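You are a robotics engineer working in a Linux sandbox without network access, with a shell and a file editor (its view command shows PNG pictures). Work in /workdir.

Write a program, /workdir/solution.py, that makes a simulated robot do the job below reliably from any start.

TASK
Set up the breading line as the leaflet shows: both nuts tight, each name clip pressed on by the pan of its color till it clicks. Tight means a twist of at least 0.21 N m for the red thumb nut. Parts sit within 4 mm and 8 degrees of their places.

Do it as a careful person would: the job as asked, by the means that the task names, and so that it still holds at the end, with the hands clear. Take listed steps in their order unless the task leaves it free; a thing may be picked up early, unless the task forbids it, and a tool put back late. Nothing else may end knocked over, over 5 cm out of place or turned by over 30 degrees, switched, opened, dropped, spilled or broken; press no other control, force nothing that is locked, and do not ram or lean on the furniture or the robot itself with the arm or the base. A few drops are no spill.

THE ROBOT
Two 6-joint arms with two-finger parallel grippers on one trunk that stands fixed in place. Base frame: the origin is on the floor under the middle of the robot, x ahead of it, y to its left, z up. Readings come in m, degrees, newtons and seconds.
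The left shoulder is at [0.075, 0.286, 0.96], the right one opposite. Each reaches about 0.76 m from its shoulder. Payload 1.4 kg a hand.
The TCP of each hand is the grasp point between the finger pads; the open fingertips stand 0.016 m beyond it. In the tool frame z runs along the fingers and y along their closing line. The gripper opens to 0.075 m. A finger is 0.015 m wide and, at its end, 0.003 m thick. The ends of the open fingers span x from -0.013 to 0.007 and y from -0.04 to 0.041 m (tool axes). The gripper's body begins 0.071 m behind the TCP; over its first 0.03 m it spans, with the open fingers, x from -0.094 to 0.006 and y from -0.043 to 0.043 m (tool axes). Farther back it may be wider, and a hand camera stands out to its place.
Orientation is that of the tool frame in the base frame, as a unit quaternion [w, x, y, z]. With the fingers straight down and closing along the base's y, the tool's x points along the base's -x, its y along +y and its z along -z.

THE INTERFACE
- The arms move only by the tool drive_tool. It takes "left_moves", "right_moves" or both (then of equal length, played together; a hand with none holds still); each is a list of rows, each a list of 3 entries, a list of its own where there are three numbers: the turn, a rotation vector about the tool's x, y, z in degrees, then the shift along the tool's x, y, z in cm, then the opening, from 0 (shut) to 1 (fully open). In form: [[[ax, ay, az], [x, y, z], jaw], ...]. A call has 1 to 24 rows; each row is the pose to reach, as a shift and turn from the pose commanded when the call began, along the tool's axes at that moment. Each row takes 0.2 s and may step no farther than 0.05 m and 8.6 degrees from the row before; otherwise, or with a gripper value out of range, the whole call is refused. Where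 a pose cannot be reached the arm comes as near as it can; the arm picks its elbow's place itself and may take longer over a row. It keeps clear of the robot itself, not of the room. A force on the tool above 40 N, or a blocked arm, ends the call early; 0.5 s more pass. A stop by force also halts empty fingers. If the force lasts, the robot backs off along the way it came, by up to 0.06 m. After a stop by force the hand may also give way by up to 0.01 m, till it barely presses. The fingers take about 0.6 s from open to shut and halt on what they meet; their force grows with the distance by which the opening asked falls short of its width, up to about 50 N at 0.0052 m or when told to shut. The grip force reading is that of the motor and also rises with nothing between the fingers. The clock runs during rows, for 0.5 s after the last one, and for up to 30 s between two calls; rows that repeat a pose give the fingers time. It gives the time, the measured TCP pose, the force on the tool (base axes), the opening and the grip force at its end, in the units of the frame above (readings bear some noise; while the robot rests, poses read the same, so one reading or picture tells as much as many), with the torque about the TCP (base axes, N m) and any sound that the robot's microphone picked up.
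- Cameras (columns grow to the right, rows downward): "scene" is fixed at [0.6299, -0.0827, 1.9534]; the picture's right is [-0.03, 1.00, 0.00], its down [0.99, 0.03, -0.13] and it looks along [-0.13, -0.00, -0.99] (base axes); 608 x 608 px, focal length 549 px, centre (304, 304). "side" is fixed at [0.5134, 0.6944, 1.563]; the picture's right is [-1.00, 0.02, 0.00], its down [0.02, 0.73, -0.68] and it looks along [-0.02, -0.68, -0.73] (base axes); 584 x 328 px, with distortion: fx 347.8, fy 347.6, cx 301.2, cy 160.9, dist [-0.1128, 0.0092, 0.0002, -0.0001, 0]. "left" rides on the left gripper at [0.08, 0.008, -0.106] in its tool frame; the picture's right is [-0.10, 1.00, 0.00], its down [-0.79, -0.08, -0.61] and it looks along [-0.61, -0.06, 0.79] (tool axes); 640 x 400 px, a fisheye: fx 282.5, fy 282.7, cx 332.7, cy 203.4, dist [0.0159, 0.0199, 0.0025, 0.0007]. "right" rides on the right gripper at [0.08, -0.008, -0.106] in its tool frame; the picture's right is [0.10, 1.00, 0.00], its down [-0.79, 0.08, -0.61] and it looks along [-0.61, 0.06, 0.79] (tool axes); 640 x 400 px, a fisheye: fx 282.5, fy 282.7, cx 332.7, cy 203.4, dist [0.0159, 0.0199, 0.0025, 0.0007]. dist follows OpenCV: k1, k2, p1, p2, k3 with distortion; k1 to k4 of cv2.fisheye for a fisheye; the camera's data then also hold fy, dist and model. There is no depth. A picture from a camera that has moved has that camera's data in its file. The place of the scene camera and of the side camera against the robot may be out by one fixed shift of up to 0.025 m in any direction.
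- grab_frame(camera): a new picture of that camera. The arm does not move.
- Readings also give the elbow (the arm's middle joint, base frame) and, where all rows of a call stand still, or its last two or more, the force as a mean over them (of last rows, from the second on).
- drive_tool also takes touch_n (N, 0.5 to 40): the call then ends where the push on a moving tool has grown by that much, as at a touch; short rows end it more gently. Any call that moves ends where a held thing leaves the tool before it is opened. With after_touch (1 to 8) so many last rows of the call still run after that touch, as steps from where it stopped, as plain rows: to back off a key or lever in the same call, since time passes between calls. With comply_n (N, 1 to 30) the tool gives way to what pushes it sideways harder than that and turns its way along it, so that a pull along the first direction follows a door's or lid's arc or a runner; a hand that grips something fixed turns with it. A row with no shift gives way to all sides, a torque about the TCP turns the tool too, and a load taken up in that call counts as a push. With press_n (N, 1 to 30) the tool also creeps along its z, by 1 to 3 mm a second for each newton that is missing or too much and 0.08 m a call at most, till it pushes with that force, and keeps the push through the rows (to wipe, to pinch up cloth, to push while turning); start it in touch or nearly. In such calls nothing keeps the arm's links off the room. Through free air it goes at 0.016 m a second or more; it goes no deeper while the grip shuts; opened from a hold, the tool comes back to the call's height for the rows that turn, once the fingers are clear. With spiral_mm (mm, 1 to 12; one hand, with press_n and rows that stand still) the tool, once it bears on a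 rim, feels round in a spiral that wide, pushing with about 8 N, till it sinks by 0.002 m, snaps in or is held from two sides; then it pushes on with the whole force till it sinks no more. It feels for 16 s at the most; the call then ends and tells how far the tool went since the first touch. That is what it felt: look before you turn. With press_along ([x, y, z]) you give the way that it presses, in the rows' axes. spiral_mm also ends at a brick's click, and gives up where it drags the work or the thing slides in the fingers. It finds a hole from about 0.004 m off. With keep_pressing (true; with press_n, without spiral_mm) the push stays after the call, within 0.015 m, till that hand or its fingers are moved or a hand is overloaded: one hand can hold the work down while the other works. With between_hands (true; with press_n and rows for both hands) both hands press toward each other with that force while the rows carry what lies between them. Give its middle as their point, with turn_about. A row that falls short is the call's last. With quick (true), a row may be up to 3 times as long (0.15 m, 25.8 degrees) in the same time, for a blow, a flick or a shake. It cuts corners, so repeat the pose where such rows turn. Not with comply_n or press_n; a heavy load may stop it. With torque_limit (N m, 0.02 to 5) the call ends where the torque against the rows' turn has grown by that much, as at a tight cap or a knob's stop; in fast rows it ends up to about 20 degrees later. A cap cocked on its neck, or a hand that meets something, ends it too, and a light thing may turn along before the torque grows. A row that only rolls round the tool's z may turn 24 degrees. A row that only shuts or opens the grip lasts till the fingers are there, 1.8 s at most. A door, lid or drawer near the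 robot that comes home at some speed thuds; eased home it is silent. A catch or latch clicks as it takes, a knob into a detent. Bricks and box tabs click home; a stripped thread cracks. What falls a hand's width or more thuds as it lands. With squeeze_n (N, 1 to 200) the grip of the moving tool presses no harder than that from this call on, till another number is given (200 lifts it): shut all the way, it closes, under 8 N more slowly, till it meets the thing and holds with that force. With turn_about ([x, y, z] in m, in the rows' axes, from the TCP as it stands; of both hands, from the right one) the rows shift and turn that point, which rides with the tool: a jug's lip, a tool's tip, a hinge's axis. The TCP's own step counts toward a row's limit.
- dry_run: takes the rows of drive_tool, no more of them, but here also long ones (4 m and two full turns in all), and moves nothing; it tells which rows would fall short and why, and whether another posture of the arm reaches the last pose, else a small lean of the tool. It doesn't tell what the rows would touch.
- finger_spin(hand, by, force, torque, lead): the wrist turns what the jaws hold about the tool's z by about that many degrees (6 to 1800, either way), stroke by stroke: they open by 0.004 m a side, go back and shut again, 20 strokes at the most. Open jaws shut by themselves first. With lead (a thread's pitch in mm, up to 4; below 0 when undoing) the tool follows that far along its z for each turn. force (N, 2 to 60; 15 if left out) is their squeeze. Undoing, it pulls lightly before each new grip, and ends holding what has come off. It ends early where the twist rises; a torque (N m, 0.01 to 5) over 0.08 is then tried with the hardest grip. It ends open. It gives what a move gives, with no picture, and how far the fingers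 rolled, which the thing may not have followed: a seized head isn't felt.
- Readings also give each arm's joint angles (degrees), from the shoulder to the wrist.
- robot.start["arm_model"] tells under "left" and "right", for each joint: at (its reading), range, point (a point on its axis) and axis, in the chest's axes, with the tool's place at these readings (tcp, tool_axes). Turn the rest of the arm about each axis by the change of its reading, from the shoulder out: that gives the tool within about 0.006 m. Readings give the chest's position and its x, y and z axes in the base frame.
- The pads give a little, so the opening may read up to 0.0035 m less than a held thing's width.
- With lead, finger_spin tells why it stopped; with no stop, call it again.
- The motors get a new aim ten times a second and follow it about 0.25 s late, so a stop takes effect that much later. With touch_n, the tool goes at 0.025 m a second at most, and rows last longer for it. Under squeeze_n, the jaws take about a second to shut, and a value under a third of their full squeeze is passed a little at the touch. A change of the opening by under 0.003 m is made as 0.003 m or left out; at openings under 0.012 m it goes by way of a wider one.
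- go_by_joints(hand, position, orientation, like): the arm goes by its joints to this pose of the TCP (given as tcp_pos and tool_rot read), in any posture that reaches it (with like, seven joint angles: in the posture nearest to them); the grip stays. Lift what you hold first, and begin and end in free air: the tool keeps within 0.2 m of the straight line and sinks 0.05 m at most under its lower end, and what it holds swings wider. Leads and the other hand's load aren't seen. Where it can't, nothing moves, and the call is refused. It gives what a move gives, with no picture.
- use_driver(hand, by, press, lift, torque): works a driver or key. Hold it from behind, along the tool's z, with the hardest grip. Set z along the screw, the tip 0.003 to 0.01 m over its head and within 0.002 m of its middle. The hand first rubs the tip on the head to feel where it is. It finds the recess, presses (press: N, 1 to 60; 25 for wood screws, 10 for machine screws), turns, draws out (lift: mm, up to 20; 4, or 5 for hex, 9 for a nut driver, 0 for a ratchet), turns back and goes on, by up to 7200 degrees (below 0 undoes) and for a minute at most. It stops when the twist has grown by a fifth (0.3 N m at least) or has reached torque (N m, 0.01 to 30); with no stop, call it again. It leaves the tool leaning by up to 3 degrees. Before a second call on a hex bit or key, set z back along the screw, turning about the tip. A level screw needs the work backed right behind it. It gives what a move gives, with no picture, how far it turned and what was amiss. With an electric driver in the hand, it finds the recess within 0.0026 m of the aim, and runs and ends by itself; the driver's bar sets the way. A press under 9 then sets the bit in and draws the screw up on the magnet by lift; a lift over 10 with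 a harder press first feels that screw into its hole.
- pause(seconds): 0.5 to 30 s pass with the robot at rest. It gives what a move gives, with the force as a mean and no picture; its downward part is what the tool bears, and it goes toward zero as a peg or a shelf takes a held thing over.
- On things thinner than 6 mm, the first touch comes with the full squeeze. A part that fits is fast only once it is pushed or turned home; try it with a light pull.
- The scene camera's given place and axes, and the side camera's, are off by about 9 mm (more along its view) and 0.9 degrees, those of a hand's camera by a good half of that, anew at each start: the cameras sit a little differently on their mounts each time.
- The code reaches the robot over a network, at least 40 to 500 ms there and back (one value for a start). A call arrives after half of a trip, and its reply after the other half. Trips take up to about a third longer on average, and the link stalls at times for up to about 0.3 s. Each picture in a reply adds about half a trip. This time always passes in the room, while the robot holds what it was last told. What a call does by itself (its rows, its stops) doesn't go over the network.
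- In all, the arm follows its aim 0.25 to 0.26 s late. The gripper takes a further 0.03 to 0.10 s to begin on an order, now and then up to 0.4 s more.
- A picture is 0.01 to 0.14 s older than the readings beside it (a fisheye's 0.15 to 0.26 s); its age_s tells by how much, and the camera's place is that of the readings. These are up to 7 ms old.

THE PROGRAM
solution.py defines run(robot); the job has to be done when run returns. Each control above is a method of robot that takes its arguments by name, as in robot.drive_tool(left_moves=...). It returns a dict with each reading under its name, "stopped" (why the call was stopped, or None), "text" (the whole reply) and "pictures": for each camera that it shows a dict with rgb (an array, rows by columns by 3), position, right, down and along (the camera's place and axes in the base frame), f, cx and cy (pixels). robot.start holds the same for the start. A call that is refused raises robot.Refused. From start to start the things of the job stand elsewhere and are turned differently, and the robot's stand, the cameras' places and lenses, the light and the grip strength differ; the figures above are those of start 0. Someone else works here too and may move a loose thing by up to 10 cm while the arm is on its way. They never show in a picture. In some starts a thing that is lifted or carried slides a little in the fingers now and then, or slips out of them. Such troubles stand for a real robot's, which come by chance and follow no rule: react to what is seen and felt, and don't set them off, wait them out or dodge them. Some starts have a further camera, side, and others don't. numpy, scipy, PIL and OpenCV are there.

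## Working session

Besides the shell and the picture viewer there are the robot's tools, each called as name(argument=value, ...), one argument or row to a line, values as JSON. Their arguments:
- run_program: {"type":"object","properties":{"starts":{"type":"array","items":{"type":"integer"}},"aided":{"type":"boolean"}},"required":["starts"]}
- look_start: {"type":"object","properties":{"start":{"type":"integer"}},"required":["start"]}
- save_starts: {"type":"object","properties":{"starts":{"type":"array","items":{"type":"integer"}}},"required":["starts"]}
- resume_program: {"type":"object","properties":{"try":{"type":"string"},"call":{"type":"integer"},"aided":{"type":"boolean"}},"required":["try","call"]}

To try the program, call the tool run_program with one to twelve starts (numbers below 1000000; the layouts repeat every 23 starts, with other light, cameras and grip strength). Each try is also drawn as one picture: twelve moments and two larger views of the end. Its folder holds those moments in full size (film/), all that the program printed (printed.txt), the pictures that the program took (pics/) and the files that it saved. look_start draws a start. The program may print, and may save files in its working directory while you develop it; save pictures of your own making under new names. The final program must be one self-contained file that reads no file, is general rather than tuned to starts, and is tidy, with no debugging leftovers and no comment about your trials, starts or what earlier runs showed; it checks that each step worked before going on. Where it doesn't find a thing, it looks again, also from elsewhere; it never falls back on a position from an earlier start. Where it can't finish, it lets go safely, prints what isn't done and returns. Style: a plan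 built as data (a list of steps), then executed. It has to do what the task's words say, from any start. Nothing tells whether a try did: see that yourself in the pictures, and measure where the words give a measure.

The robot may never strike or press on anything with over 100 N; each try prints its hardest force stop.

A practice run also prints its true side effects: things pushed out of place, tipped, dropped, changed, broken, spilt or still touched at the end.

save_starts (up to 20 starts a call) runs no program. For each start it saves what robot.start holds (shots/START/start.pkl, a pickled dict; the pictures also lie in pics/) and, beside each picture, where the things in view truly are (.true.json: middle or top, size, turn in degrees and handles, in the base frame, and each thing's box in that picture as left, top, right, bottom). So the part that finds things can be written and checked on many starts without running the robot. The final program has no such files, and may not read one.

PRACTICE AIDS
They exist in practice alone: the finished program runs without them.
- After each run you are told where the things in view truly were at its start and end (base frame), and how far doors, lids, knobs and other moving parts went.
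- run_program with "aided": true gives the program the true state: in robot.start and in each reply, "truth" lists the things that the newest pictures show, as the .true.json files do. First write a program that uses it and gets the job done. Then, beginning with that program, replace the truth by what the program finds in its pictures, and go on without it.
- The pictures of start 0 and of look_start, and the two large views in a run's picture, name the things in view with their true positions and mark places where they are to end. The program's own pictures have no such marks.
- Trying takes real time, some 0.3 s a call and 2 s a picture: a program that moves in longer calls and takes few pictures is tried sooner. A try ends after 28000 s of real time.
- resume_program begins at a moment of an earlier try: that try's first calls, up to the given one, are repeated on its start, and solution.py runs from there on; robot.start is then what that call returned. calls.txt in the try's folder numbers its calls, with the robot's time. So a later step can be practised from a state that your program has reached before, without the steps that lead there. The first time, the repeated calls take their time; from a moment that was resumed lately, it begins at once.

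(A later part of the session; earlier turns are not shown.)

```bash
cd /workdir && wc -l src/*.py && ls dev && cat src/a_geo.py src/b_shapes.py src/c_kin.py
```

```text
    90 src/a_geo.py
    98 src/b_shapes.py
    54 src/c_kin.py
   226 src/d_view.py
    49 src/e_gripper.py
   246 src/f_arm.py
   135 src/g_parts.py
   121 src/h_find.py
   170 src/i_world.py
    59 src/j_terrain.py
   255 src/k_choose.py
   325 src/l_handle.py
   225 src/m_plan.py
  2053 total
_s.py
cam.py
chain.py
close.py
dims.py
dims2.py
dims3.py
e1.py
e10.py
e11.py
e12.py
e13.py
e2.py
e3.py
e4.py
e5.py
e6.py
e7.py
e8.py
e9.py
env.py
errs.py
ev.py
fingerfit.py
fits.py
fl.py
full.py
fv.py
jl.py
kin.py
layouts.py
mk.py
models.py
offline.py
plot.py
raw.py
replay.py
short.py
smoke.py
sub.py
t_ci.py
t_contact.py
t_face.py
t_fast.py
t_find.py
t_fric.py
t_fric2.py
t_grid.py
t_grid2.py
t_insp.py
t_insp2.py
t_j.py
t_lock.py
t_lock2.py
t_look.py
t_plan.py
t_rel.py
t_scan.py
t_slip.py
t_slips.py
t_str.py
t_survey.py
t_sv.py
t_track.py
t_var.py
tr.sh
tx.py
wrap.py
x1.py
x2.py
x3.py
xlib.py
"""Sets up the breading line as its leaflet shows, with two soft arms and their cameras."""
import collections
import copy
import functools
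import itertools

import cv2
import numpy as np
from numpy.linalg import inv as inverse
from scipy.linalg import block_diag
from scipy.ndimage import gaussian_filter
from scipy.spatial.transform import Rotation

MM = 0.001
DEG = np.pi / 180
TABLE = 0.74
EX, EY, EZ = np.eye(3)


# ---------------------------------------------------------------- geometry

def turn(vector):
    """The rotation matrix of a rotation vector in radians."""
    return cv2.Rodrigues(np.asarray(vector, float))[0]


def turn_vector(matrix):
    return Rotation.from_matrix(matrix).as_rotvec()


def rot_x(degrees):
    return turn(EX * degrees * DEG)


def rot_y(degrees):
    return turn(EY * degrees * DEG)


def rot_z(degrees):
    return turn(EZ * degrees * DEG)


def pose(position=(0, 0, 0), rotation=np.eye(3)):
    matrix = np.eye(4)
    matrix[:3, :3], matrix[:3, 3] = rotation, position
    return matrix


def flat_pose(x, y, yaw, z=TABLE):
    return pose((x, y, z), rot_z(yaw))


def apply(matrix, points):
    return np.asarray(points, float) @ matrix[:3, :3].T + matrix[:3, 3]


def nudge(matrix, step):
    """The pose shifted by step[:3] and turned about its own origin by step[3:], in outer axes."""
    return pose(matrix[:3, 3] + step[:3], turn(step[3:]) @ matrix[:3, :3])


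def raised(matrix, height):
    return pose(matrix[:3, 3] + EZ * height, matrix[:3, :3])


def gap(target, start):
    """The step that nudges start onto target."""
    return np.r_[target[:3, 3] - start[:3, 3], turn_vector(target[:3, :3] @ start[:3, :3].T)]


def yaw_of(matrix):
    return np.arctan2(matrix[1, 0], matrix[0, 0]) / DEG


def tilt_of(matrix):
    return np.arccos(np.clip(matrix[2, 2], -1, 1)) / DEG


def wrap(degrees, period=360):
    return (degrees + period / 2) % period - period / 2


def length(vector):
    return np.linalg.norm(vector, axis=-1)


def unit(vector):
    return vector / (length(vector)[..., None] + 1e-12)


# ---------------------------------------------------------------- shapes of the parts

def ring(x, y, z, radius, count=32):
    angle = np.linspace(0, 2 * np.pi, count + 1)
    return np.c_[x + radius * np.cos(angle), y + radius * np.sin(angle), np.full(count + 1, z)]


def rounded(half_x, half_y, z, radius):
    """The four straight sides of a rectangle with rounded corners."""
    sides = [[(s * half_x, radius - half_y, z), (s * half_x, half_y - radius, z)] for s in (-1, 1)]
    return sides + [[(radius - half_x, s * half_y, z), (half_x - radius, s * half_y, z)] for s in (-1, 1)]


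class Shape:
    """A rigid thing, given in mm: boxes (x0, x1, y0, y1, z0, z1) whose edges show, upright posts
    (x, y, radius, z0, z1), further lines, and blocks that only hide what lies behind them."""

    def __init__(self, boxes=(), posts=(), lines=(), blocks=(), spacing=2.0):
        self.posts = np.reshape(posts, (-1, 5)) * MM
        solids = np.reshape(list(boxes) + list(blocks), (-1, 3, 2)) * MM
        self.low, self.high = solids[:, :, 0], solids[:, :, 1]
        self.spacing = spacing * MM
        edges = [self._box_edges(box) for box in solids[:len(boxes)]]
        rims = [ring(x, y, z, radius) for x, y, radius, *ends in posts for z in ends]
        for line in list(lines) + rims:
            line = np.array(line) * MM
            edges += [self._samples(a, b) for a, b in zip(line, line[1:])]
        self.points = np.vstack([points for points, _ in edges])
        self.steps = np.vstack([steps for _, steps in edges])
        self.bounds = np.array([self.points.min(0), self.points.max(0)])

    def _samples(self, start, end):
        count = max(1, round(float(length(end - start)) / self.spacing))
        step = (end - start) / count
        return start + np.outer(np.arange(count) + 0.5, step), np.tile(step, (count, 1))

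    def _box_edges(self, box):
        """Samples of a box's edges, without those that lie flush with or inside other boxes."""
        points, steps = [], []
        for axis, side_a, side_b in itertools.product(range(3), (0, 1), (0, 1)):
            a, b = (axis + 1) % 3, (axis + 2) % 3
            ends = np.zeros((2, 3))
            ends[:, axis], ends[:, a], ends[:, b] = box[axis], box[a, side_a], box[b, side_b]
            along, step = self._samples(*ends)
            filled = sum(self.distance(along + 1e-4 * (i * np.eye(3)[a] + j * np.eye(3)[b])) < 0
                         for i in (-1, 1) for j in (-1, 1))
            points.append(along[filled == 1])
            steps.append(step[filled == 1])
        return np.vstack(points), np.vstack(steps)

    def distance(self, points):
        """The distance of points from the solid, below zero inside it."""
        points = points[:, None]
        beyond = np.maximum(self.low - points, points - self.high)
        x, y, radius, bottom, top = self.posts.T
        radial = np.hypot(points[..., 0] - x, points[..., 1] - y) - radius
        axial = np.maximum(bottom - points[..., 2], points[..., 2] - top)
        parts = [length(np.maximum(b, 0)) + np.minimum(b.max(-1), 0)
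                 for b in (beyond, np.stack([radial, axial], -1))]
        return np.hstack(parts).min(1)

    def edges(self, eye):
        """Edge samples and their steps, with the outlines of the posts as seen from eye."""
        points, steps = [self.points], [self.steps]
        for x, y, radius, bottom, top in self.posts:
            toward = eye[:2] - (x, y)
            spread = np.arccos(min(1.0, radius / length(toward)))
            for angle in np.arctan2(toward[1], toward[0]) + np.array([-spread, spread]):
                foot = np.array([x + radius * np.cos(angle), y + radius * np.sin(angle), bottom])
                along, step = self._samples(foot, foot + EZ * (top - bottom))
                points.append(along)
                steps.append(step)
        return np.vstack(points), np.vstack(steps)

    def hides(self, eye, points, margin=-0.2 * MM):
        """Whether the solid, grown by margin, lies between eye and each of the points."""
        rays = points - eye
        rays[np.abs(rays) < 1e-9] = 1e-9
        hidden = np.zeros(len(points), bool)
        near = np.flatnonzero(crosses(eye, rays, self.bounds[:1] - 0.01, self.bounds[1:] + 0.01)[:, 0])
        rays = rays[near]
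        hit = crosses(eye, rays, self.low - margin, self.high + margin).any(1)
        for x, y, radius, bottom, top in self.posts:
            spans = np.clip((np.array([[bottom - margin], [top + margin]]) - eye[2]) / rays[:, 2], 0, 1)
            first, last = spans.min(0), spans.max(0)
            offset = eye[:2] - (x, y)
            closest = np.clip(-(rays[:, :2] @ offset) / (rays[:, :2] ** 2).sum(1), first, last)
            hit |= (last > first) & (length(offset + closest[:, None] * rays[:, :2]) < radius + margin)
        hidden[near] = hit
        return hidden


def crosses(eye, rays, low, high):
    """For each ray from eye and each box, whether the ray enters the box before its own end."""
    a, b = (low - eye) / rays[:, None], (high - eye) / rays[:, None]
    return np.maximum(np.minimum(a, b).max(-1), 0) < np.minimum(np.maximum(a, b).min(-1), 1)


# ---------------------------------------------------------------- kinematics of one arm

SIDE = {"left": 1.0, "right": -1.0}
FOOT = np.array([0.06, 0.3, 0.96])
UPPER_ARM, FOREARM, WRIST = 0.264, np.array([-0.06, 0, 0.245]), 0.074
HAND = np.array([0.044, 0, 0.1663])
JOINT_RANGE = np.array([[-148, 173], [-88, 118], [2, 175], [-88, 88], [2, 178], [-118, 118]], float)
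FINGERS_DOWN = np.diag([-1.0, 1.0, -1.0])


def joint_frames(hand, joints):
    """The tool's pose at these joint angles, with a point on each joint's axis and that axis."""
    side = SIDE[hand]
    links = [(FOOT * (1, side, 1), -side * EZ), (0.02 * EX, EY), (UPPER_ARM * EZ, EY),
             (FOREARM, EY), (WRIST * EZ, -side * EX), (0 * EZ, -side * EZ)]
    point, rotation, points, axes = np.zeros(3), np.eye(3), [], []
    for (offset, axis), angle in zip(links, np.asarray(joints) - (0, 0, 0, 0, 90, 0)):
        point = point + rotation @ offset
        points.append(point)
        axes.append(rotation @ axis)
        rotation = rotation @ turn(axis * angle * DEG)
    return pose(point + rotation @ HAND, rotation), np.array(points), np.array(axes)


def forward(hand, joints):
    return joint_frames(hand, joints)[0]


def tool_jacobian(hand, joints):
    """The tool's shift and turn for one degree of each joint."""
    tool, points, axes = joint_frames(hand, joints)
    return np.hstack([np.cross(axes, tool[:3, 3] - points), axes]).T * DEG


def backward(hand, tool):
    """The joint angles for tool poses (one or many), and how much of the arm's length is to spare."""
    side, rotation = SIDE[hand], tool[..., :3, :3]
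    x, y, z = np.moveaxis(tool[..., :3, 3] - rotation @ HAND - FOOT * (1, side, 1), -1, 0)
    swing = np.arctan2(y, x)
    cos, sin = np.cos(swing)[..., None], np.sin(swing)[..., None]
    ahead = cos * rotation[..., 0, :] + sin * rotation[..., 1, :]
    across = cos * rotation[..., 1, :] - sin * rotation[..., 0, :]
    pitch = np.arctan2(ahead[..., 2], rotation[..., 2, 2]) % (2 * np.pi)
    out, up = np.hypot(x, y) - 0.02 - WRIST * np.sin(pitch), z - WRIST * np.cos(pitch)
    span, forearm = np.hypot(out, up), length(FOREARM)
    bend = np.arccos(np.clip((span ** 2 - UPPER_ARM ** 2 - forearm ** 2) / (2 * UPPER_ARM * forearm), -1, 1))
    shoulder = np.arctan2(out, up) - np.arctan2(forearm * np.sin(bend), UPPER_ARM + forearm * np.cos(bend))
    elbow = bend + np.arctan2(-FOREARM[0], FOREARM[2])
    joints = [-side * swing, shoulder, elbow, pitch - shoulder - elbow,
              np.pi / 2 + side * np.arcsin(np.clip(across[..., 2], -1, 1)),
              -side * np.arctan2(across[..., 0], across[..., 1])]
    return np.stack(joints, -1) / DEG, UPPER_ARM + forearm - span
```

```bash
cd /workdir && cat src/d_view.py src/e_gripper.py
```

```text
# ---------------------------------------------------------------- pictures and fitting shapes to them

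EDGE_CONTRAST = 3.0
NEAR, NEAR_AND_FAR = (1,), (1, 3)


class View:
    """One picture with its camera's lens and stated pose."""

    def __init__(self, picture):
        self.rgb = np.ascontiguousarray(picture["rgb"])
        u, _, vt = np.linalg.svd(np.array([picture["right"], picture["down"], picture["along"]]).T)
        self.stated = pose(picture["position"], u @ vt)
        self.focal = np.array([picture["f"], picture.get("fy", picture["f"])])
        self.centre = np.array([picture["cx"], picture["cy"]])
        self.dist = picture.get("dist")
        self.fisheye = picture.get("model") == "fisheye"
        self.smooth = cv2.GaussianBlur(self.rgb.astype(np.float32), (0, 0), 0.6)
        self.usable = np.zeros(self.rgb.shape[:2], np.uint8)
        self.usable[3:-3, 3:-3] = 1
        if self.fisheye:
            lit = (cv2.blur(self.smooth.max(-1), (5, 5)) > 14).astype(np.uint8)
            self.usable &= cv2.erode(lit, np.ones((7, 7), np.uint8))

    def project(self, points):
        """The pixels of points given in the camera's axes."""
        plane, depth = points[..., :2], points[..., 2:]
        if self.fisheye:
            radius = length(plane)[..., None] + 1e-12
            angle = np.arctan2(radius, depth)
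            plane = plane / radius * angle * np.polyval([*self.dist[3::-1], 1], np.minimum(angle, 1.6) ** 2)
        else:
            plane = plane / np.maximum(depth, 1e-3)
            if self.dist is not None:
                square = np.minimum((plane ** 2).sum(-1, keepdims=True), 2.0)
                plane = plane * (1 + square * (self.dist[0] + square * self.dist[1]))
        return self.centre + self.focal * plane

    def shows(self, pixels):
        height, width = self.usable.shape
        column, row = np.clip(pixels + 0.5, 0, (width - 1, height - 1)).astype(int).T
        return self.usable[row, column].T > 0

    def sample(self, pixels):
        pixels = pixels.astype(np.float32)
        return cv2.remap(self.smooth, pixels[..., 0], pixels[..., 1], cv2.INTER_CUBIC,
                         borderMode=cv2.BORDER_REPLICATE)

    def from_above(self, camera, grid):
        """The picture's colours at a grid of points, and where it shows them."""
        points = apply(inverse(camera), grid)
        pixels = self.project(points)
        return self.sample(pixels), self.shows(pixels) & (points[..., 2] > 0)

    def edge_profiles(self, pixels, normals, reach):
        """Offsets along each normal, and the strength (0 to 1) of an edge across it at each offset."""
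        offsets = np.arange(-reach - 1, reach + 1.1, 0.5)
        line = pixels[:, None] + offsets[None, :, None] * normals[:, None]
        along = (normals[:, ::-1] * (1, -1))[:, None]
        colour = sum(self.sample(line + k * along) for k in (-2, -1, 0, 1, 2)) / 5
        slope = length(colour[:, 4:] - colour[:, :-4]) + length(colour[:, 3:-1] - colour[:, 1:-3])
        contrast = slope / np.sqrt(colour[:, 2:-2].mean(-1).clip(0) + 20)
        return offsets[2:-2], contrast ** 2 / (contrast ** 2 + EDGE_CONTRAST ** 2)


class Body:
    """A shape at a pose, with the doubt about that pose. It may ride on another body or on the camera.
    Rounded edges make a thing look a little smaller or larger than it is; its stretch takes that up."""

    def __init__(self, name, shape, at, spread, carrier=None):
        self.name, self.shape, self.pose, self.carrier = name, shape, at, carrier
        self.stretch, self.cov = np.zeros(3), np.zeros((9, 9))
        self.doubt(spread)
        self.seen = self.matched = 0.0

    def doubt(self, deviations):
        """Sets the doubt about the pose, from standard deviations or a covariance."""
        self.cov[:6], self.cov[:, :6] = 0, 0
        self.cov[:6, :6] = np.diag(deviations ** 2) if deviations.ndim == 1 else deviations

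    def move_to(self, at):
        """Sets the pose; the doubt about it turns along."""
        turned = at[:3, :3] @ self.pose[:3, :3].T
        turned = block_diag(turned, turned, np.eye(3))
        self.pose, self.cov = at, turned @ self.cov @ turned.T

    @property
    def agreement(self):
        return self.matched / max(self.seen, 1e-6)


def spread(shift, height, tilt, yaw):
    """Standard deviations of a pose, from mm and degrees."""
    return np.array([shift * MM, shift * MM, height * MM, tilt * DEG, tilt * DEG, yaw * DEG])


class Fit:
    """Moves a camera and bodies, within their covariances, till the bodies' edges lie on the picture's.
    Screens are further bodies that only hide what lies behind them."""

    def __init__(self, view, camera, camera_cov, bodies, screens=()):
        self.view, self.bodies, self.screens = view, bodies, screens
        self.starts = [camera] + [body.pose for body in bodies]
        names = ["camera"] + [body.name for body in bodies]
        self.carriers = np.array([names.index(body.carrier) if body.carrier in names else -1 for body in bodies])
        self.prior = block_diag(camera_cov, np.zeros((3, 3)), *[body.cov for body in bodies])
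        self.prior += 1e-14 * np.eye(len(self.prior))
        self.stiffness = inverse(self.prior)
        self.state = np.zeros(len(self.prior))
        self.cov = self.prior
        self.camera = camera

    def poses(self, state):
        poses = [nudge(start, step[:6]) for start, step in zip(self.starts, state.reshape(-1, 9))]
        return poses[0], [at if k < 0 else poses[k] @ inverse(self.starts[k]) @ at
                          for k, at in zip(self.carriers, poses[1:])]

    def choose_samples(self):
        """Keeps the edge samples that nothing hides."""
        camera, poses = self.poses(self.state)
        eye, into_camera = camera[:3, 3], inverse(camera)
        edges = [body.shape.edges(apply(inverse(at), eye)) for body, at in zip(self.bodies, poses)]
        owner = np.concatenate([np.full(len(points), k) for k, (points, _) in enumerate(edges)])
        world = np.vstack([apply(at, points) for at, (points, _) in zip(poses, edges)])
        keep = np.flatnonzero(self.view.shows(self.view.project(apply(into_camera, world))))
        for body, at in [*zip(self.bodies, poses), *((body, body.pose) for body in self.screens)]:
            keep = keep[~body.shape.hides(apply(inverse(at), eye), apply(inverse(at), world[keep]))]
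        self.owner = owner[keep]
        self.points = np.vstack([points for points, _ in edges])[keep]
        self.steps = np.vstack([steps for _, steps in edges])[keep]

    def linearise(self, state):
        """The samples' pixels, normals and weights, and how the state moves them along the normals."""
        camera, poses = self.poses(state)
        at = np.array(poses)[self.owner]
        stretches = state.reshape(-1, 9)[1:, 6:] + [body.stretch for body in self.bodies]
        arm = np.einsum("nij,nj->ni", at[:, :3, :3], self.points * (1 + stretches[self.owner]))
        sight = arm + at[:, :3, 3] - camera[:3, 3]
        pixels = self.view.project(sight @ camera[:3, :3])
        slopes = np.stack([self.view.project((sight + 1e-5 * axis) @ camera[:3, :3]) - pixels
                           for axis in np.eye(3)], -1) / 1e-5
        along = np.einsum("nij,njk,nk->ni", slopes, at[:, :3, :3], self.steps)
        normals = unit(along[:, ::-1] * (1, -1))
        push = np.einsum("ni,nij->nj", normals, slopes)
        swell = np.einsum("ni,nij->nj", push, at[:, :3, :3]) * self.points
        jacobian = np.zeros((len(pixels), len(poses) + 1, 9))
        jacobian[np.arange(len(pixels)), self.owner + 1] = np.c_[push, np.cross(arm, push), swell]
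        jacobian[:, 0, :6] = -np.c_[push, np.cross(sight, push)]
        for k in set(self.carriers) - {-1}:
            riding = self.carriers[self.owner] == k
            lever = sight[riding] + camera[:3, 3] - [camera, *poses][k][:3, 3]
            jacobian[riding, k, :6] += np.c_[push[riding], np.cross(lever, push[riding])]
        return pixels, normals, np.minimum(length(along) / 5, 1.0), jacobian.reshape(len(pixels), -1)

    def search(self, width, draws=3000, best=5):
        """The most promising of many states drawn from the prior, with the camera's doubt so many times wider."""
        pixels, normals, weight, jacobian = self.linearise(self.state)
        weight = weight / np.sqrt(np.bincount(self.owner, weight))[self.owner]
        if width > 1:
            weight[self.carriers[self.owner] == 0] *= 1e-3
        random = np.random.default_rng(0)
        pick = random.random(len(weight)) < weight * 500 / weight.sum()
        pixels, normals, jacobian = pixels[pick], normals[pick], jacobian[pick]
        white = random.standard_normal((draws, len(self.state))) * random.uniform(0.3, 1.3, (draws, 1))
        white[:, :6] *= width
        white[:, 6:] /= width
        steps = white @ np.linalg.cholesky(self.prior).T
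        shifts = steps @ jacobian.T
        reach = int(np.clip(np.percentile(np.abs(shifts), 99), 6, 70))
        _, strength = self.view.edge_profiles(pixels, normals, reach)
        blur = 1 + 2 * max(2, reach // 4)
        strength = cv2.blur(cv2.dilate(strength, np.ones((1, blur), np.uint8)), (blur, 1))
        index = np.clip((shifts + reach) * 2 + 0.5, 0, 4 * reach).astype(int)
        return self.state + steps[np.argsort(-strength[np.arange(len(pixels)), index].sum(1))[:best]]

    def settle(self, state, widths):
        """Pulls the samples onto nearby edges, from ever nearer by. Gives the state and its score."""
        for width in widths:
            pixels, normals, weight, jacobian = self.linearise(state)
            offsets, strength = self.view.edge_profiles(pixels, normals, int(2 * width + 2))
            before, middle, after = strength[:, :-2], strength[:, 1:-1], strength[:, 2:]
            peaks = middle * ((middle > before) & (middle >= after))
            places = offsets[1:-1] + 0.25 * ((after - before) / (2 * middle - before - after + 1e-6)).clip(-1, 1)
            for _ in range(3):
                pull = peaks * np.exp(-0.5 * (places / width) ** 2)
                total = pull.sum(1)
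                miss = (pull * places).sum(1) / (total + 1e-9)
                trust = weight * total / (total + 0.3) / max(width, 0.8) ** 2
                normal = (jacobian.T * trust) @ jacobian + self.stiffness
                step = np.linalg.solve(normal, jacobian.T @ (trust * miss) - self.stiffness @ state)
                state = state + step
                places = places - (jacobian @ step)[:, None]
        self.cov, self.weight = inverse(normal), weight
        self.match = (peaks * np.exp(-0.5 * places ** 2)).max(1)
        return state, weight @ self.match - 0.25 * state @ self.stiffness @ state

    def solve(self, searches=()):
        """Does the fit, after searches of some widths, and writes the results to self.camera and the bodies."""
        self.choose_samples()
        if len(self.owner) >= 10:
            tries = [self.settle(self.state, (4, 2.5, 1.5))]
            tries += [self.settle(state, (6, 4, 2.5, 1.5)) for width in searches for state in self.search(width)]
            self.state = max(tries, key=lambda outcome: outcome[1])[0]
            self.choose_samples()
        for body in self.bodies:
            body.seen = body.matched = 0.0
        self.score = 0.0
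        if len(self.owner) >= 10:
            self.state, self.score = self.settle(self.state, (2, 1.4, 1.0, 0.8))
            self.camera, poses = self.poses(self.state)
            for k, (body, at) in enumerate(zip(self.bodies, poses)):
                own, block = self.owner == k, slice(9 * k + 9, 9 * k + 18)
                body.pose, body.cov = at, self.cov[block, block].copy()
                body.stretch = body.stretch + self.state[block][6:]
                body.seen, body.matched = self.weight[own].sum(), self.weight[own] @ self.match[own]
        return self

    def blank_others(self, body):
        """Takes the other bodies' edges out of the picture, so that they lend this one no support."""
        for k, other in enumerate(self.bodies):
            if other is not body and other.seen:
                ends = self.points[self.owner == k, None] + self.steps[self.owner == k, None] * [[-0.5], [0.5]]
                lines = self.view.project(apply(inverse(self.camera) @ other.pose, ends))
                cv2.polylines(self.view.usable, lines.round().astype(np.int32), False, 0, 2)


# ---------------------------------------------------------------- the gripper's own shape (tool axes)

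FULL_OPENING = 0.075
FINGERTIP = 0.016
FINGER_FRONT = 6.8
# Cuts through a finger in mm: z, x of its back edge, y of its inner and its outer face from the pad.
FINGER_CUTS = np.array([[16, -5.6, -0.3, 2.8], [-10, -30, 1.1, 7.2], [-30, -46.2, 2.1, 15.6],
                        [-50, -85, 3.1, 24], [-66, -94, 3.1, 25]])
PALM = [(-94, 7), (-44, 44), (-101, -60)]
WRIST_BOX = [(-76, -12), (-32, 32), (-200, -101)]
CAMERA = [(68, 92), (-20, 20), (-118, -94)], [(0, 80), (-12, 12), (-125, -100)]


def finger_point(x, y, z, side, opening):
    return x, side * (y + opening / 2 / MM), z


def finger_edges(opening):
    """The edges of both fingers that the hand's own camera sees."""
    outer = [(6.4, y, z) for z, _, _, y in FINGER_CUTS[:4]]
    inner = [(7, 3.1, -50), (6, -0.3, 16)] + [(x, y, z) for z, x, y, _ in FINGER_CUTS[:3]]
    end = [(6.7, 0.4, 16), (6.7, 2.2, 16)]
    return Shape(lines=[[finger_point(*point, side, opening) for point in line]
                        for side in (-1, 1) for line in (outer, inner, end)], spacing=1.5)


def gripper_pieces(opening):
    """The corners of convex pieces that make up the fingers and the palm."""
    pieces = [[finger_point(x, y, z, side, opening)
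               for z, back, *faces in pair for x in (FINGER_FRONT, back) for y in faces]
              for side in (-1, 1) for pair in zip(FINGER_CUTS, FINGER_CUTS[1:])]
    return np.array(pieces + [list(itertools.product(*box)) for box in (PALM, WRIST_BOX)]) * MM


def fill(corners, count):
    """A grid of points through a piece with eight corners."""
    share = np.linspace([1, 0], [0, 1], count)
    return np.einsum("ai,bj,ck,ijkx->abcx", share, share, share, corners.reshape(2, 2, 2, 3)).reshape(-1, 3)


def mask_gripper(view, mount, opening):
    """Marks what the hand's own gripper covers in its camera's picture."""
    covered = np.zeros_like(view.usable)
    for corners in gripper_pieces(opening):
        pixels = view.project(apply(inverse(mount), fill(corners, 4)))
        cv2.fillConvexPoly(covered, cv2.convexHull(pixels.round().astype(np.int32)), 1)
    view.usable &= 1 - cv2.dilate(covered, np.ones((7, 7), np.uint8))
```

```bash
cd /workdir && cat src/f_arm.py src/g_parts.py
```

```text
# ---------------------------------------------------------------- one arm

# By how many degrees friction holds each joint back; the shoulder's grows with the arm's weight on it.
FRICTION, LOADED_FRICTION = np.array([0.55, 0.95, 0.8, 0.65, 0.75, 0.7]), 1.18
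SHOULDER = np.eye(6)[1]
STIFFNESS = np.array([80, 80, 80, 10, 10, 10]) * DEG
LAG_ROWS = np.array([0, 0, 0, 0.65, 0.65, 0.65])
DROOP, MOST_BIAS = np.array([0, -0.3, -0.15, 0, 0, 0]), np.array([1, 2, 2, 3, 2.5, 2])
BLOCKING_FORCE = 12
# What is unknown of an arm: six joint offsets, its foot's shift, and how shoulder and elbow sag.
ARM_DOUBT = np.array([2, 1.5, 1.5, 2, 2, 3.5, 0.015, 0.015, 0.003, 0.7, 0.7])
JOINT_PLAY = np.array([0.15, 0.15, 0.15, 0.3, 0.3, 0.4])
USABLE = JOINT_RANGE + [[3, -3], [3, -3], [17, -3], [2, -2], [3, -3], [2, -2]]
SCATTER = np.array([0.12, 0.25, 0.25, 0.25, 0.15, 0.15])
LOOSE, SNUG = spread(7, 7, 4, 4), spread(1, 2, 1.5, 1.2)
# The most that a row may shift the tool, turn it, and turn a joint.
BRISK, STEADY, GENTLE = (0.03, 5.5, 5.5), (0.01, 3.5, 3.5), (0.004, 2, 2)
PARKED = np.array([-75, 0, 85, 80, 90, 0.0])


class Trouble(Exception):
    """A step did not go as meant."""


def sag(joints, errors):
    upper = np.sin(joints[..., 1:2] * DEG)
    fore = np.sin((joints[..., 1:2] + joints[..., 2:3] - 14) * DEG)
    return errors[9] * (upper + fore) / 2 * SHOULDER + errors[10] * fore * np.eye(6)[2]


class Arm:
    """Knows where its tool truly is, and moves it in spite of soft, sticking joints."""

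    def __init__(self, robot, hand):
        self.robot, self.hand = robot, hand
        self.heard = ""
        self.read(robot.start)
        self.stated_mount = inverse(forward(hand, self.joints)) @ View(robot.start["pictures"][hand]).stated
        self.mount = self.stated_mount
        self.errors, self.error_cov = np.zeros(len(ARM_DOUBT)), np.diag(ARM_DOUBT ** 2)
        self.residual = np.zeros(6)
        self.bias, self.band = DROOP, FRICTION
        self.command, self.jaw = self.joints, FULL_OPENING
        self.load, self.empty_bias = None, DROOP

    def read(self, reply):
        w, x, y, z = reply[self.hand + "_tool_rot"]
        tool = pose(reply[self.hand + "_tcp_pos"], Rotation.from_quat([x, y, z, w]).as_matrix())
        self.joints = self.sharpened(np.delete(reply[self.hand + "_joint angles"], 2), tool)
        self.opening = reply[self.hand + "_opening"]
        self.reply = reply
        self.heard += str(reply.get("heard", ""))

    def sharpened(self, joints, tool):
        """Rounded joint readings, made finer by the tool's pose that was read with them."""
        weights = 1 / spread(0.06, 0.06, 0.05, 0.05)
        slopes = tool_jacobian(self.hand, joints) * weights[:, None]
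        miss = weights * gap(tool, forward(self.hand, joints))
        return joints + np.linalg.solve(slopes.T @ slopes + np.eye(6) / 0.05 ** 2, slopes.T @ miss)

    # Between readings and true poses.

    def modelled(self, joints, errors):
        tool = forward(self.hand, joints + errors[:6] + sag(joints, errors))
        return pose(tool[:3, 3] + errors[6:9], tool[:3, :3])

    def tool_at(self, joints):
        return nudge(self.modelled(joints, self.errors), self.residual)

    @property
    def tool(self):
        return self.tool_at(self.joints)

    def joints_for(self, tools):
        """The readings that put the tool truly at these poses, and the arm's length to spare."""
        tools = np.array(tools)
        tools[..., :3, 3] -= self.residual[:3] + self.errors[6:9]
        tools[..., :3, :3] = turn(-self.residual[3:]) @ tools[..., :3, :3]
        joints, spare = backward(self.hand, tools)
        joints = joints - self.errors[:6]
        return joints - sag(joints - sag(joints, self.errors), self.errors), spare

    def picture(self):
        """A new picture of the hand's camera, with the joint readings that go with it."""
        view = View(self.robot.grab_frame(camera=self.hand)["pictures"][self.hand])
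        self.joints = self.sharpened(self.joints, view.stated @ inverse(self.stated_mount))
        return view

    def camera_belief(self):
        """The camera's likely pose, its covariance, and how the arm's errors move it."""
        camera = self.modelled(self.joints, self.errors) @ self.mount
        slopes = np.array([gap(self.modelled(self.joints, self.errors + 1e-4 * step) @ self.mount, camera)
                           for step in np.eye(len(self.errors))]).T / 1e-4
        play = slopes[:, :6] * JOINT_PLAY
        cov = slopes @ self.error_cov @ slopes.T + play @ play.T + np.diag(spread(0.7, 0.7, 0.1, 0.1) ** 2)
        return camera, cov, slopes

    def learn_camera(self, found, found_cov):
        """Takes in where a picture showed the camera to be."""
        camera, cov, slopes = self.camera_belief()
        gain = self.error_cov @ slopes.T @ inverse(cov)
        self.errors = self.errors + gain @ gap(found, camera)
        self.error_cov = self.error_cov - gain @ (cov - found_cov) @ gain.T + np.diag((ARM_DOUBT / 60) ** 2)
        self.residual = gap(found @ inverse(self.mount), self.modelled(self.joints, self.errors))

    def find_mount(self):
        """Finds the camera's true place on the hand from the fingers' outline. Gives how well it fits."""
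        view, along = self.picture(), self.stated_mount[:3, 2]
        cov = np.diag(spread(3.5, 3.5, 0.4, 0.4) ** 2)
        cov[:3, :3] += np.outer(along, along) * (9 * MM) ** 2
        fingers = Body("fingers", finger_edges(self.opening), np.eye(4), np.zeros(6))
        fit = Fit(view, self.stated_mount, cov, [fingers]).solve(NEAR)
        return fit.camera, fingers.agreement

    # Moving.

    def send(self, commands, hold=0, **options):
        """Plays joint commands as rows, in as many calls as it takes."""
        rows, before = [], self.command
        for command in np.clip(commands, *(JOINT_RANGE + (0.7, -0.7)).T):
            step = gap(forward(self.hand, command), forward(self.hand, before))
            count = int(max(length(step[:3]) / 0.04, length(step[3:]) / DEG / 7)) + 1
            rows += list(np.linspace(before, command, count + 1)[1:])
            before = command
        rows += [before] * hold
        for first in range(0, len(rows), 24):
            batch, origin = rows[first:first + 24], inverse(forward(self.hand, self.command))
            steps = [origin @ forward(self.hand, row) for row in batch]
            moves = [[(turn_vector(step[:3, :3]) / DEG).tolist(), (step[:3, 3] * 100).tolist(),
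                      float(np.clip(self.jaw / FULL_OPENING, 0, 1))] for step in steps]
            self.read(self.robot.drive_tool(**{self.hand + "_moves": moves}, **options))
            self.command = batch[-1]
            if reason := self.reply["stopped"] or ("out of reach" in self.reply["text"] and "out of reach"):
                self.resync()
                raise Trouble(f"the {self.hand} arm was stopped: {reason}")

    def resync(self):
        """Sets the arm's command to where the arm is."""
        tool, self.command = forward(self.hand, self.joints), self.joints
        x, y, z, w = Rotation.from_matrix(tool[:3, :3]).as_quat().tolist()
        self.read(self.robot.go_by_joints(hand=self.hand, position=tool[:3, 3].tolist(), orientation=[w, x, y, z]))

    def paced(self, path, pace):
        """Readings for each row along a path from here, eased in and out."""
        path = np.vstack([self.joints, np.clip(path, *USABLE.T)])
        path = np.vstack([np.linspace(a, b, int(np.abs(b - a).max() / 10) + 2)[:-1] for a, b in zip(path, path[1:])]
                         + [path[-1]])
        steps = np.array([tool_jacobian(self.hand, a) @ (b - a) for a, b in zip(path, path[1:])])
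        sizes = np.c_[length(steps[:, :3]), length(steps[:, 3:]) / DEG, np.abs(np.diff(path, axis=0)).max(1)]
        along = np.r_[0, np.cumsum((sizes / pace).max(1) + 1e-9)]
        rows = np.arange(int(along[-1]) + 3)
        done = np.cumsum(np.minimum(np.minimum(rows, rows[::-1]) + 1, 3))
        return np.array([np.interp(done / done[-1] * along[-1], along, column) for column in path.T]).T

    def commands_for(self, rows):
        """Commands for rows of readings, each joint leading by as much as friction and lag hold it back."""
        rest, heading, rests, headings = self.joints, np.zeros(6), [], []
        for joints in rows:
            moving = np.abs(joints - rest) > 0.05
            heading, rest = np.where(moving, np.sign(joints - rest), heading), np.where(moving, joints, rest)
            rests.append(rest)
            headings.append(heading)
        rests = np.vstack([self.joints, rests, rest])
        headings = np.vstack([headings, heading, heading])
        speeds = np.gradient(rests, axis=0)
        bands = self.band + LOADED_FRICTION * SHOULDER * np.sin(rests.clip(0) * DEG)
        return rests + self.bias + headings * bands + speeds * LAG_ROWS, rests, heading

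    def follow(self, path, pace=GENTLE):
        """Moves along a path, and learns from where the joints come to rest."""
        commands, (start, *_, rest), heading = self.commands_for(self.paced(path, pace))
        self.send([*commands, commands[-1], rest + self.bias])
        stuck = np.abs(self.joints - start) < np.minimum(0.08, 0.4 * np.abs(rest - start))
        short = np.abs(heading) * (rest - self.joints) + 0.2 * FRICTION * heading * stuck
        self.bias = np.clip(self.bias + 0.45 * short, -MOST_BIAS, MOST_BIAS)
        self.band = np.clip(self.band + 0.25 * heading * short, 0.3 * FRICTION, 1.7 * FRICTION)

    def bear(self, path, force=(0, 0, 0), pace=GENTLE, **options):
        """Moves in touch with something, and leaves the joints bearing on it with a force."""
        commands, rests, _ = self.commands_for(self.paced(path, pace))
        self.send(commands + [self.effort(force, joints) for joints in rests], hold=1, **options)

    def effort(self, force, joints):
        """How far the commands must lead for the tool to bear with a force."""
        return force @ tool_jacobian(self.hand, joints)[:3] / DEG / STIFFNESS

    def lean(self, joints, force, rows):
        """Lets a force build up against what holds the tool at these readings."""
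        self.send(np.linspace(self.command, joints + self.bias + self.effort(force, joints), rows + 1)[1:], hold=1)

    def relax(self, rows=3):
        self.lean(self.joints, 0 * EZ, rows)

    def straight(self, start, end):
        """The readings along a straight line between two true poses."""
        way = gap(end, start)
        count = int(max(length(way[:3]) / 0.01, length(way[3:]) / DEG / 5)) + 1
        return np.clip(self.joints_for([nudge(start, way * k / count) for k in range(count + 1)])[0], *USABLE.T)

    def swing(self, joints):
        self.follow([joints], BRISK)

    def line(self, tool, pace=GENTLE):
        self.follow(self.straight(self.tool, tool)[1:], pace)

    def slope(self):
        """The tool's shift for each metre that the shoulder alone raises it."""
        way = tool_jacobian(self.hand, self.joints)[:3, 1]
        return way / way[2]

    def dip(self, depth, push=0):
        """Lowers the tool by the shoulder alone. With the other joints stuck, it keeps exactly to its slope."""
        self.bear([self.joints - SHOULDER * depth / tool_jacobian(self.hand, self.joints)[2, 1]], -push * EZ)

    def scale(self, tolerance):
        """The matrix that measures a miss in tolerances, at the foot of the part in hand if there is one.
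        A miss along the shoulder's slope counts as height alone."""
        shear = np.eye(6)
        if self.load:
            shear[:3, 3:] = np.cross(self.tool[:3, :3] @ self.load.in_hand[:3, 3], np.eye(3))
        shear[:2] -= np.outer(self.slope()[:2], shear[2])
        return shear / tolerance[:, None]

    def settle(self, tool, tolerance=SNUG, tries=8):
        """Moves to a true pose and corrects, with the joints best fit for it, till it is within tolerance."""
        if length(gap(tool, self.tool) / LOOSE) > 1:
            self.line(tool)
        scale = self.scale(tolerance)
        for _ in range(tries):
            miss = scale @ gap(tool, self.tool)
            if length(miss) < 1:
                break
            slopes, choices = scale @ tool_jacobian(self.hand, self.joints), []
            for used in list(itertools.product((0, 1), repeat=6))[1:]:
                step = np.linalg.solve((slopes * used).T @ (slopes * used) + 0.01 * np.eye(6), (slopes * used).T @ miss)
                choices.append((length(miss - slopes @ step) ** 2 + 0.5 * np.sum((slopes * used * SCATTER) ** 2), step))
            step = min(choices, key=lambda choice: choice[0])[1]
            self.follow([self.joints + step])
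            if self.reply[self.hand + "_ft_force"][2] > BLOCKING_FORCE:
                raise Trouble(f"something is in the way of the {self.hand} hand")

    def grip(self, opening, **options):
        self.jaw = opening
        self.send([self.command], hold=1, **options)


# ---------------------------------------------------------------- the parts (mm, from the middle of the foot)

DECK, FLOOR = 58, 5
WINDOWS = (-105, 0, 105)
STUD_X, STUD_Y, STUD_TOP = 110, 98, 76
RIB_Y, RIB_TOP = -98, 63.5
CUP_HOLE = (187.5, 30)


def frame_shape():
    deck = (DECK - 2.6, DECK)
    cuts = [-165] + [x + side * 45.6 for x in WINDOWS for side in (-1, 1)] + [220]
    boxes = [(-165, 220, -115, -73.5, *deck), (-165, 220, 73.5, 118, *deck), (-165, 220, -115, 118, 2.3, FLOOR)]
    boxes += [(x0, x1, -74, 74, *deck) for x0, x1 in zip(cuts[::2], cuts[1::2])]
    boxes += [(x, x + 2.7, -115, 118, 3, DECK - 1) for x in (-165, 217.3)]
    boxes += [(x - 15, x + 15, RIB_Y - 3.75, RIB_Y + 3.75, DECK - 1, RIB_TOP) for x in WINDOWS]
    studs = [(x, STUD_Y, 3.7, DECK, STUD_TOP) for x in (-STUD_X, STUD_X)]
    return Shape(boxes, studs, [ring(*CUP_HOLE, DECK, 21)], spacing=4)


def guard_shape():
    holes = [ring(x, 0, 5, 4.8, 12) for x in (-STUD_X, STUD_X)]
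    return Shape([(-140, 140, -15.5, 19.5, 0, 5), (-85, 85, 4.3, 8.3, 1, 75)], lines=holes, spacing=3)


def pan_shape():
    rims = [[(x * 50.5, y * 78, z) for x, y in ((-1, -1), (1, -1), (1, 1), (-1, 1), (-1, -1))] for z in (48, 50)]
    blocks = [(-38.5, 38.5, -66, 66, 0, 2)]
    for side in (-1, 1):
        for inner, outer, z in ((0, 8, (48, 50)), (-1, 1, (25, 48)), (-5, -3.5, (0, 25))):
            blocks += [(*sorted((side * (42.5 + inner), side * (42.5 + outer))), -70 - outer, 70 + outer, *z),
                       (-42.5 - outer, 42.5 + outer, *sorted((side * (70 + inner), side * (70 + outer))), *z)]
    return Shape(lines=rims + rounded(42.5, 70, 50, 8) + rounded(39.2, 66.6, 0, 8), blocks=blocks, spacing=3)


def grid_shape(bars, half):
    boxes = [(x - half, x + half, -60, 60, 7.7, 10) for x in np.linspace(half - 33, 33 - half, bars)]
    for side in (-1, 1):
        boxes += [(-32.6, 32.6, *sorted((side * 50.4, side * 54)), 0.7, 7.8),
                  (-2, 2, *sorted((side * 36, side * 57.5)), 8, 42)]
    return Shape(boxes, spacing=3)


def bridge_shape():
    return Shape([(-16.5, 16.5, -60, 60, 10.5, 13.5), (-16.5, -14, -60, 60, 0, 12.5),
                  (14, 16.5, -60, 60, 0, 12.5), (-2, 2, -20, 20, 12.5, 30)])


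def leaflet_shape():
    sheet = [[(x * 210, y * 134, y * 265) for x, y in ((-1, 0), (1, 0), (1, 1), (-1, 1), (-1, 0))]]
    return Shape(lines=sheet, blocks=[(-210, 210, 27 * k + 27, 195, 0, 53 * k + 53) for k in range(5)], spacing=6)


PINCH = pose((0, 0, -0.009))
PITCHES = (-25, -12, 0, 10, 20, 28, 35, 41, 46, 50, 54, 59, 65, 72)
# Fingers that shut askew on a part turn it their way; that takes one which is out of square reach.
TWISTS = (0, -15, 15, -30, 30)


def hand_pose(point, heading, pitch):
    """The tool's pose when its fingertips pinch at a point, close level and lean toward a heading."""
    return pose(point, rot_z(heading) @ rot_y(-pitch) @ FINGERS_DOWN) @ PINCH


class Kind:
    """What alike parts share.
    face: the rectangle (x0, x1, y0, y1) and the height that show from above.
    period: the turn in degrees that leaves the part the same, 0 for a round one.
    holds: where the fingers may pinch it (x, y, z), the heading along its faces there, its width, a cost.
    wobble: by how many degrees it may sit askew between the pads."""

    def __init__(self, shape, face, period, holds, squeeze=200, wobble=1.5):
        self.shape, self.period, self.squeeze, self.wobble = shape, period, squeeze, wobble
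        self.outline, self.face_height = np.reshape(face[:4], (2, 2)) * MM, face[4] * MM
        self.footprint = np.array(list(itertools.product(*np.linspace(*self.outline.T, 13).T, [0])))
        self.turns = np.array([pose(rotation=rot_z(angle)) for angle in range(0, 360, period or 15)])
        ways = [([hand_pose(np.multiply(point, MM), heading + flip + twist, pitch) for twist in TWISTS],
                 width * MM, cost + (pitch / 40) ** 2 + max(0, pitch - 50) / 4)
                for *point, heading, width, cost in holds for flip in (0, 180) for pitch in PITCHES]
        self.approaches, self.widths, self.costs = map(np.array, zip(*ways))
        self.grasps, self.pitches = self.approaches[:, 0], np.resize(PITCHES, len(ways))
        turned = (self.turns[:, None] @ self.grasps).reshape(len(self.turns), -1, 16)
        self.twins = np.array([length(rows[:, None] - turned[0]).argmin(1) for rows in turned])

    def turned_round(self, at):
        """The pose at which the part has the same outline, but faces the other way."""
        middle = pose((*self.outline.mean(1), 0))
        return at @ middle @ pose(rotation=rot_z(180)) @ inverse(middle)

    def alike(self, at, other):
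        """Whether the part's outline is much the same at two poses."""
        askew = abs(wrap(yaw_of(at) - yaw_of(other), 180)) if self.period else 0
        return length(gap(at, other)[:3]) < 0.008 and askew < 6

    def kinship(self, grasp):
        """From 0 to 1, how much each grasp is like this one."""
        apart = self.grasps - self.grasps[grasp]
        return np.exp(-(length(apart[:, :3, 3]) / 0.04) ** 2 - (apart[:, :3, :3] ** 2).sum((1, 2)))

    def any_turn(self, costs):
        """Costs by grasp, where each of the turns that leave the part the same will do."""
        return costs[..., self.twins].min(-2)


FRAME = Kind(frame_shape(), (-165, 220, -115, 120, DECK), 360,
             [(x, y, DECK - 2, 90, 14, abs(x - 27) / 50) for x in (-52.5, 52.5) for y in (-52, -35, 35, 52)]
             + [(x, y, DECK - 2, 0, width, 0.5) for x in (-80, -20, 22, 80, 128) for y, width in ((-94.25, 41.5), (95.75, 44.5))])
GUARD = Kind(guard_shape(), (-140, 140, -15.5, 19.5, 5), 360,
             [(x, 6.25, 62, 0, 3.5, abs(x) / 60) for x in range(-60, 61, 20)], wobble=0.7)
NUT = Kind(Shape(posts=[(0, 0, 13.8, 4.7, 16), (0, 0, 9.4, 0, 4.7)], lines=[ring(0, 0, 16, 4.4, 12)]), (-14, 14, -14, 14, 14), 0,
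           [(0, 0, 11.5, heading, 28, 0) for heading in range(0, 180, 15)])
PAN = Kind(pan_shape(), (-50.5, 50.5, -78, 78, 50), 180,
           [(x, y, 48, 90, 8, abs(y) / 50) for x in (-46.5, 46.5) for y in (-48, -24, 0, 24, 48)]
           + [(x, y, 48, 0, 8, 0.8 + abs(x) / 50) for x in (-22, 0, 22) for y in (-74, 74)], wobble=3)
TABS = [(0, y, 34, heading, width, cost) for y in (-46, 46) for heading, width, cost in ((90, 4, 0), (0, 21.5, 1))]
SIFTER = Kind(grid_shape(9, 2.5), (-33, 33, -60, 60, 10), 180, TABS)
DRAINER = Kind(grid_shape(5, 1.6), (-33, 33, -60, 60, 10), 180, TABS)
BRIDGE = Kind(bridge_shape(), (-16.5, 16.5, -60, 60, 12), 180, [(0, 0, 25, 90, 4, 0), (0, 0, 25, 0, 40, 1.5)])
CLIP = Kind(Shape([(-26, 26, -10, 10, 0, 14)]), (-26, 26, -10, 10, 12), 180,
            [(0, 0, 11.5, 0, 20, 0), (0, 0, 11.5, 90, 52, 4)])
CUP = Kind(Shape(posts=[(0, 0, 19.5, 0, 85)], lines=[ring(0, 0, 85, 17.5)], spacing=3), (-20, 20, -20, 20, 85), 0,
           [(0, 0, 70, heading, 39, 0) for heading in range(0, 180, 15)], 25)
LEAFLET = leaflet_shape()

# Colours against the table's, as logarithms: brightness, red over green, green over blue.
STEEL, WHITE, YELLOW, ORANGE = (0.55, 0, 0), (0.7, 0.02, 0.04), (0.3, 0.18, 0.9), (0.3, 0.5, 0.4)
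RED, GREEN, BLUE, PURPLE = (0.05, 0.72, 0.08), (0.14, -0.4, 0.35), (-0.13, -0.33, -0.37), (-0.07, 0.2, -0.3)

PARTS = [("frame", FRAME, STEEL), ("white pan", PAN, WHITE), ("yellow pan", PAN, YELLOW),
         ("orange pan", PAN, ORANGE), ("guard", GUARD, STEEL), ("sifting grid", SIFTER, BLUE),
         ("draining grid", DRAINER, PURPLE), ("bridge 1", BRIDGE, GREEN), ("bridge 2", BRIDGE, GREEN),
         ("nut 1", NUT, RED), ("nut 2", NUT, RED), ("egg clip", CLIP, YELLOW), ("crumbs clip", CLIP, ORANGE),
         ("starch clip", CLIP, WHITE), ("cup", CUP, STEEL)]
```

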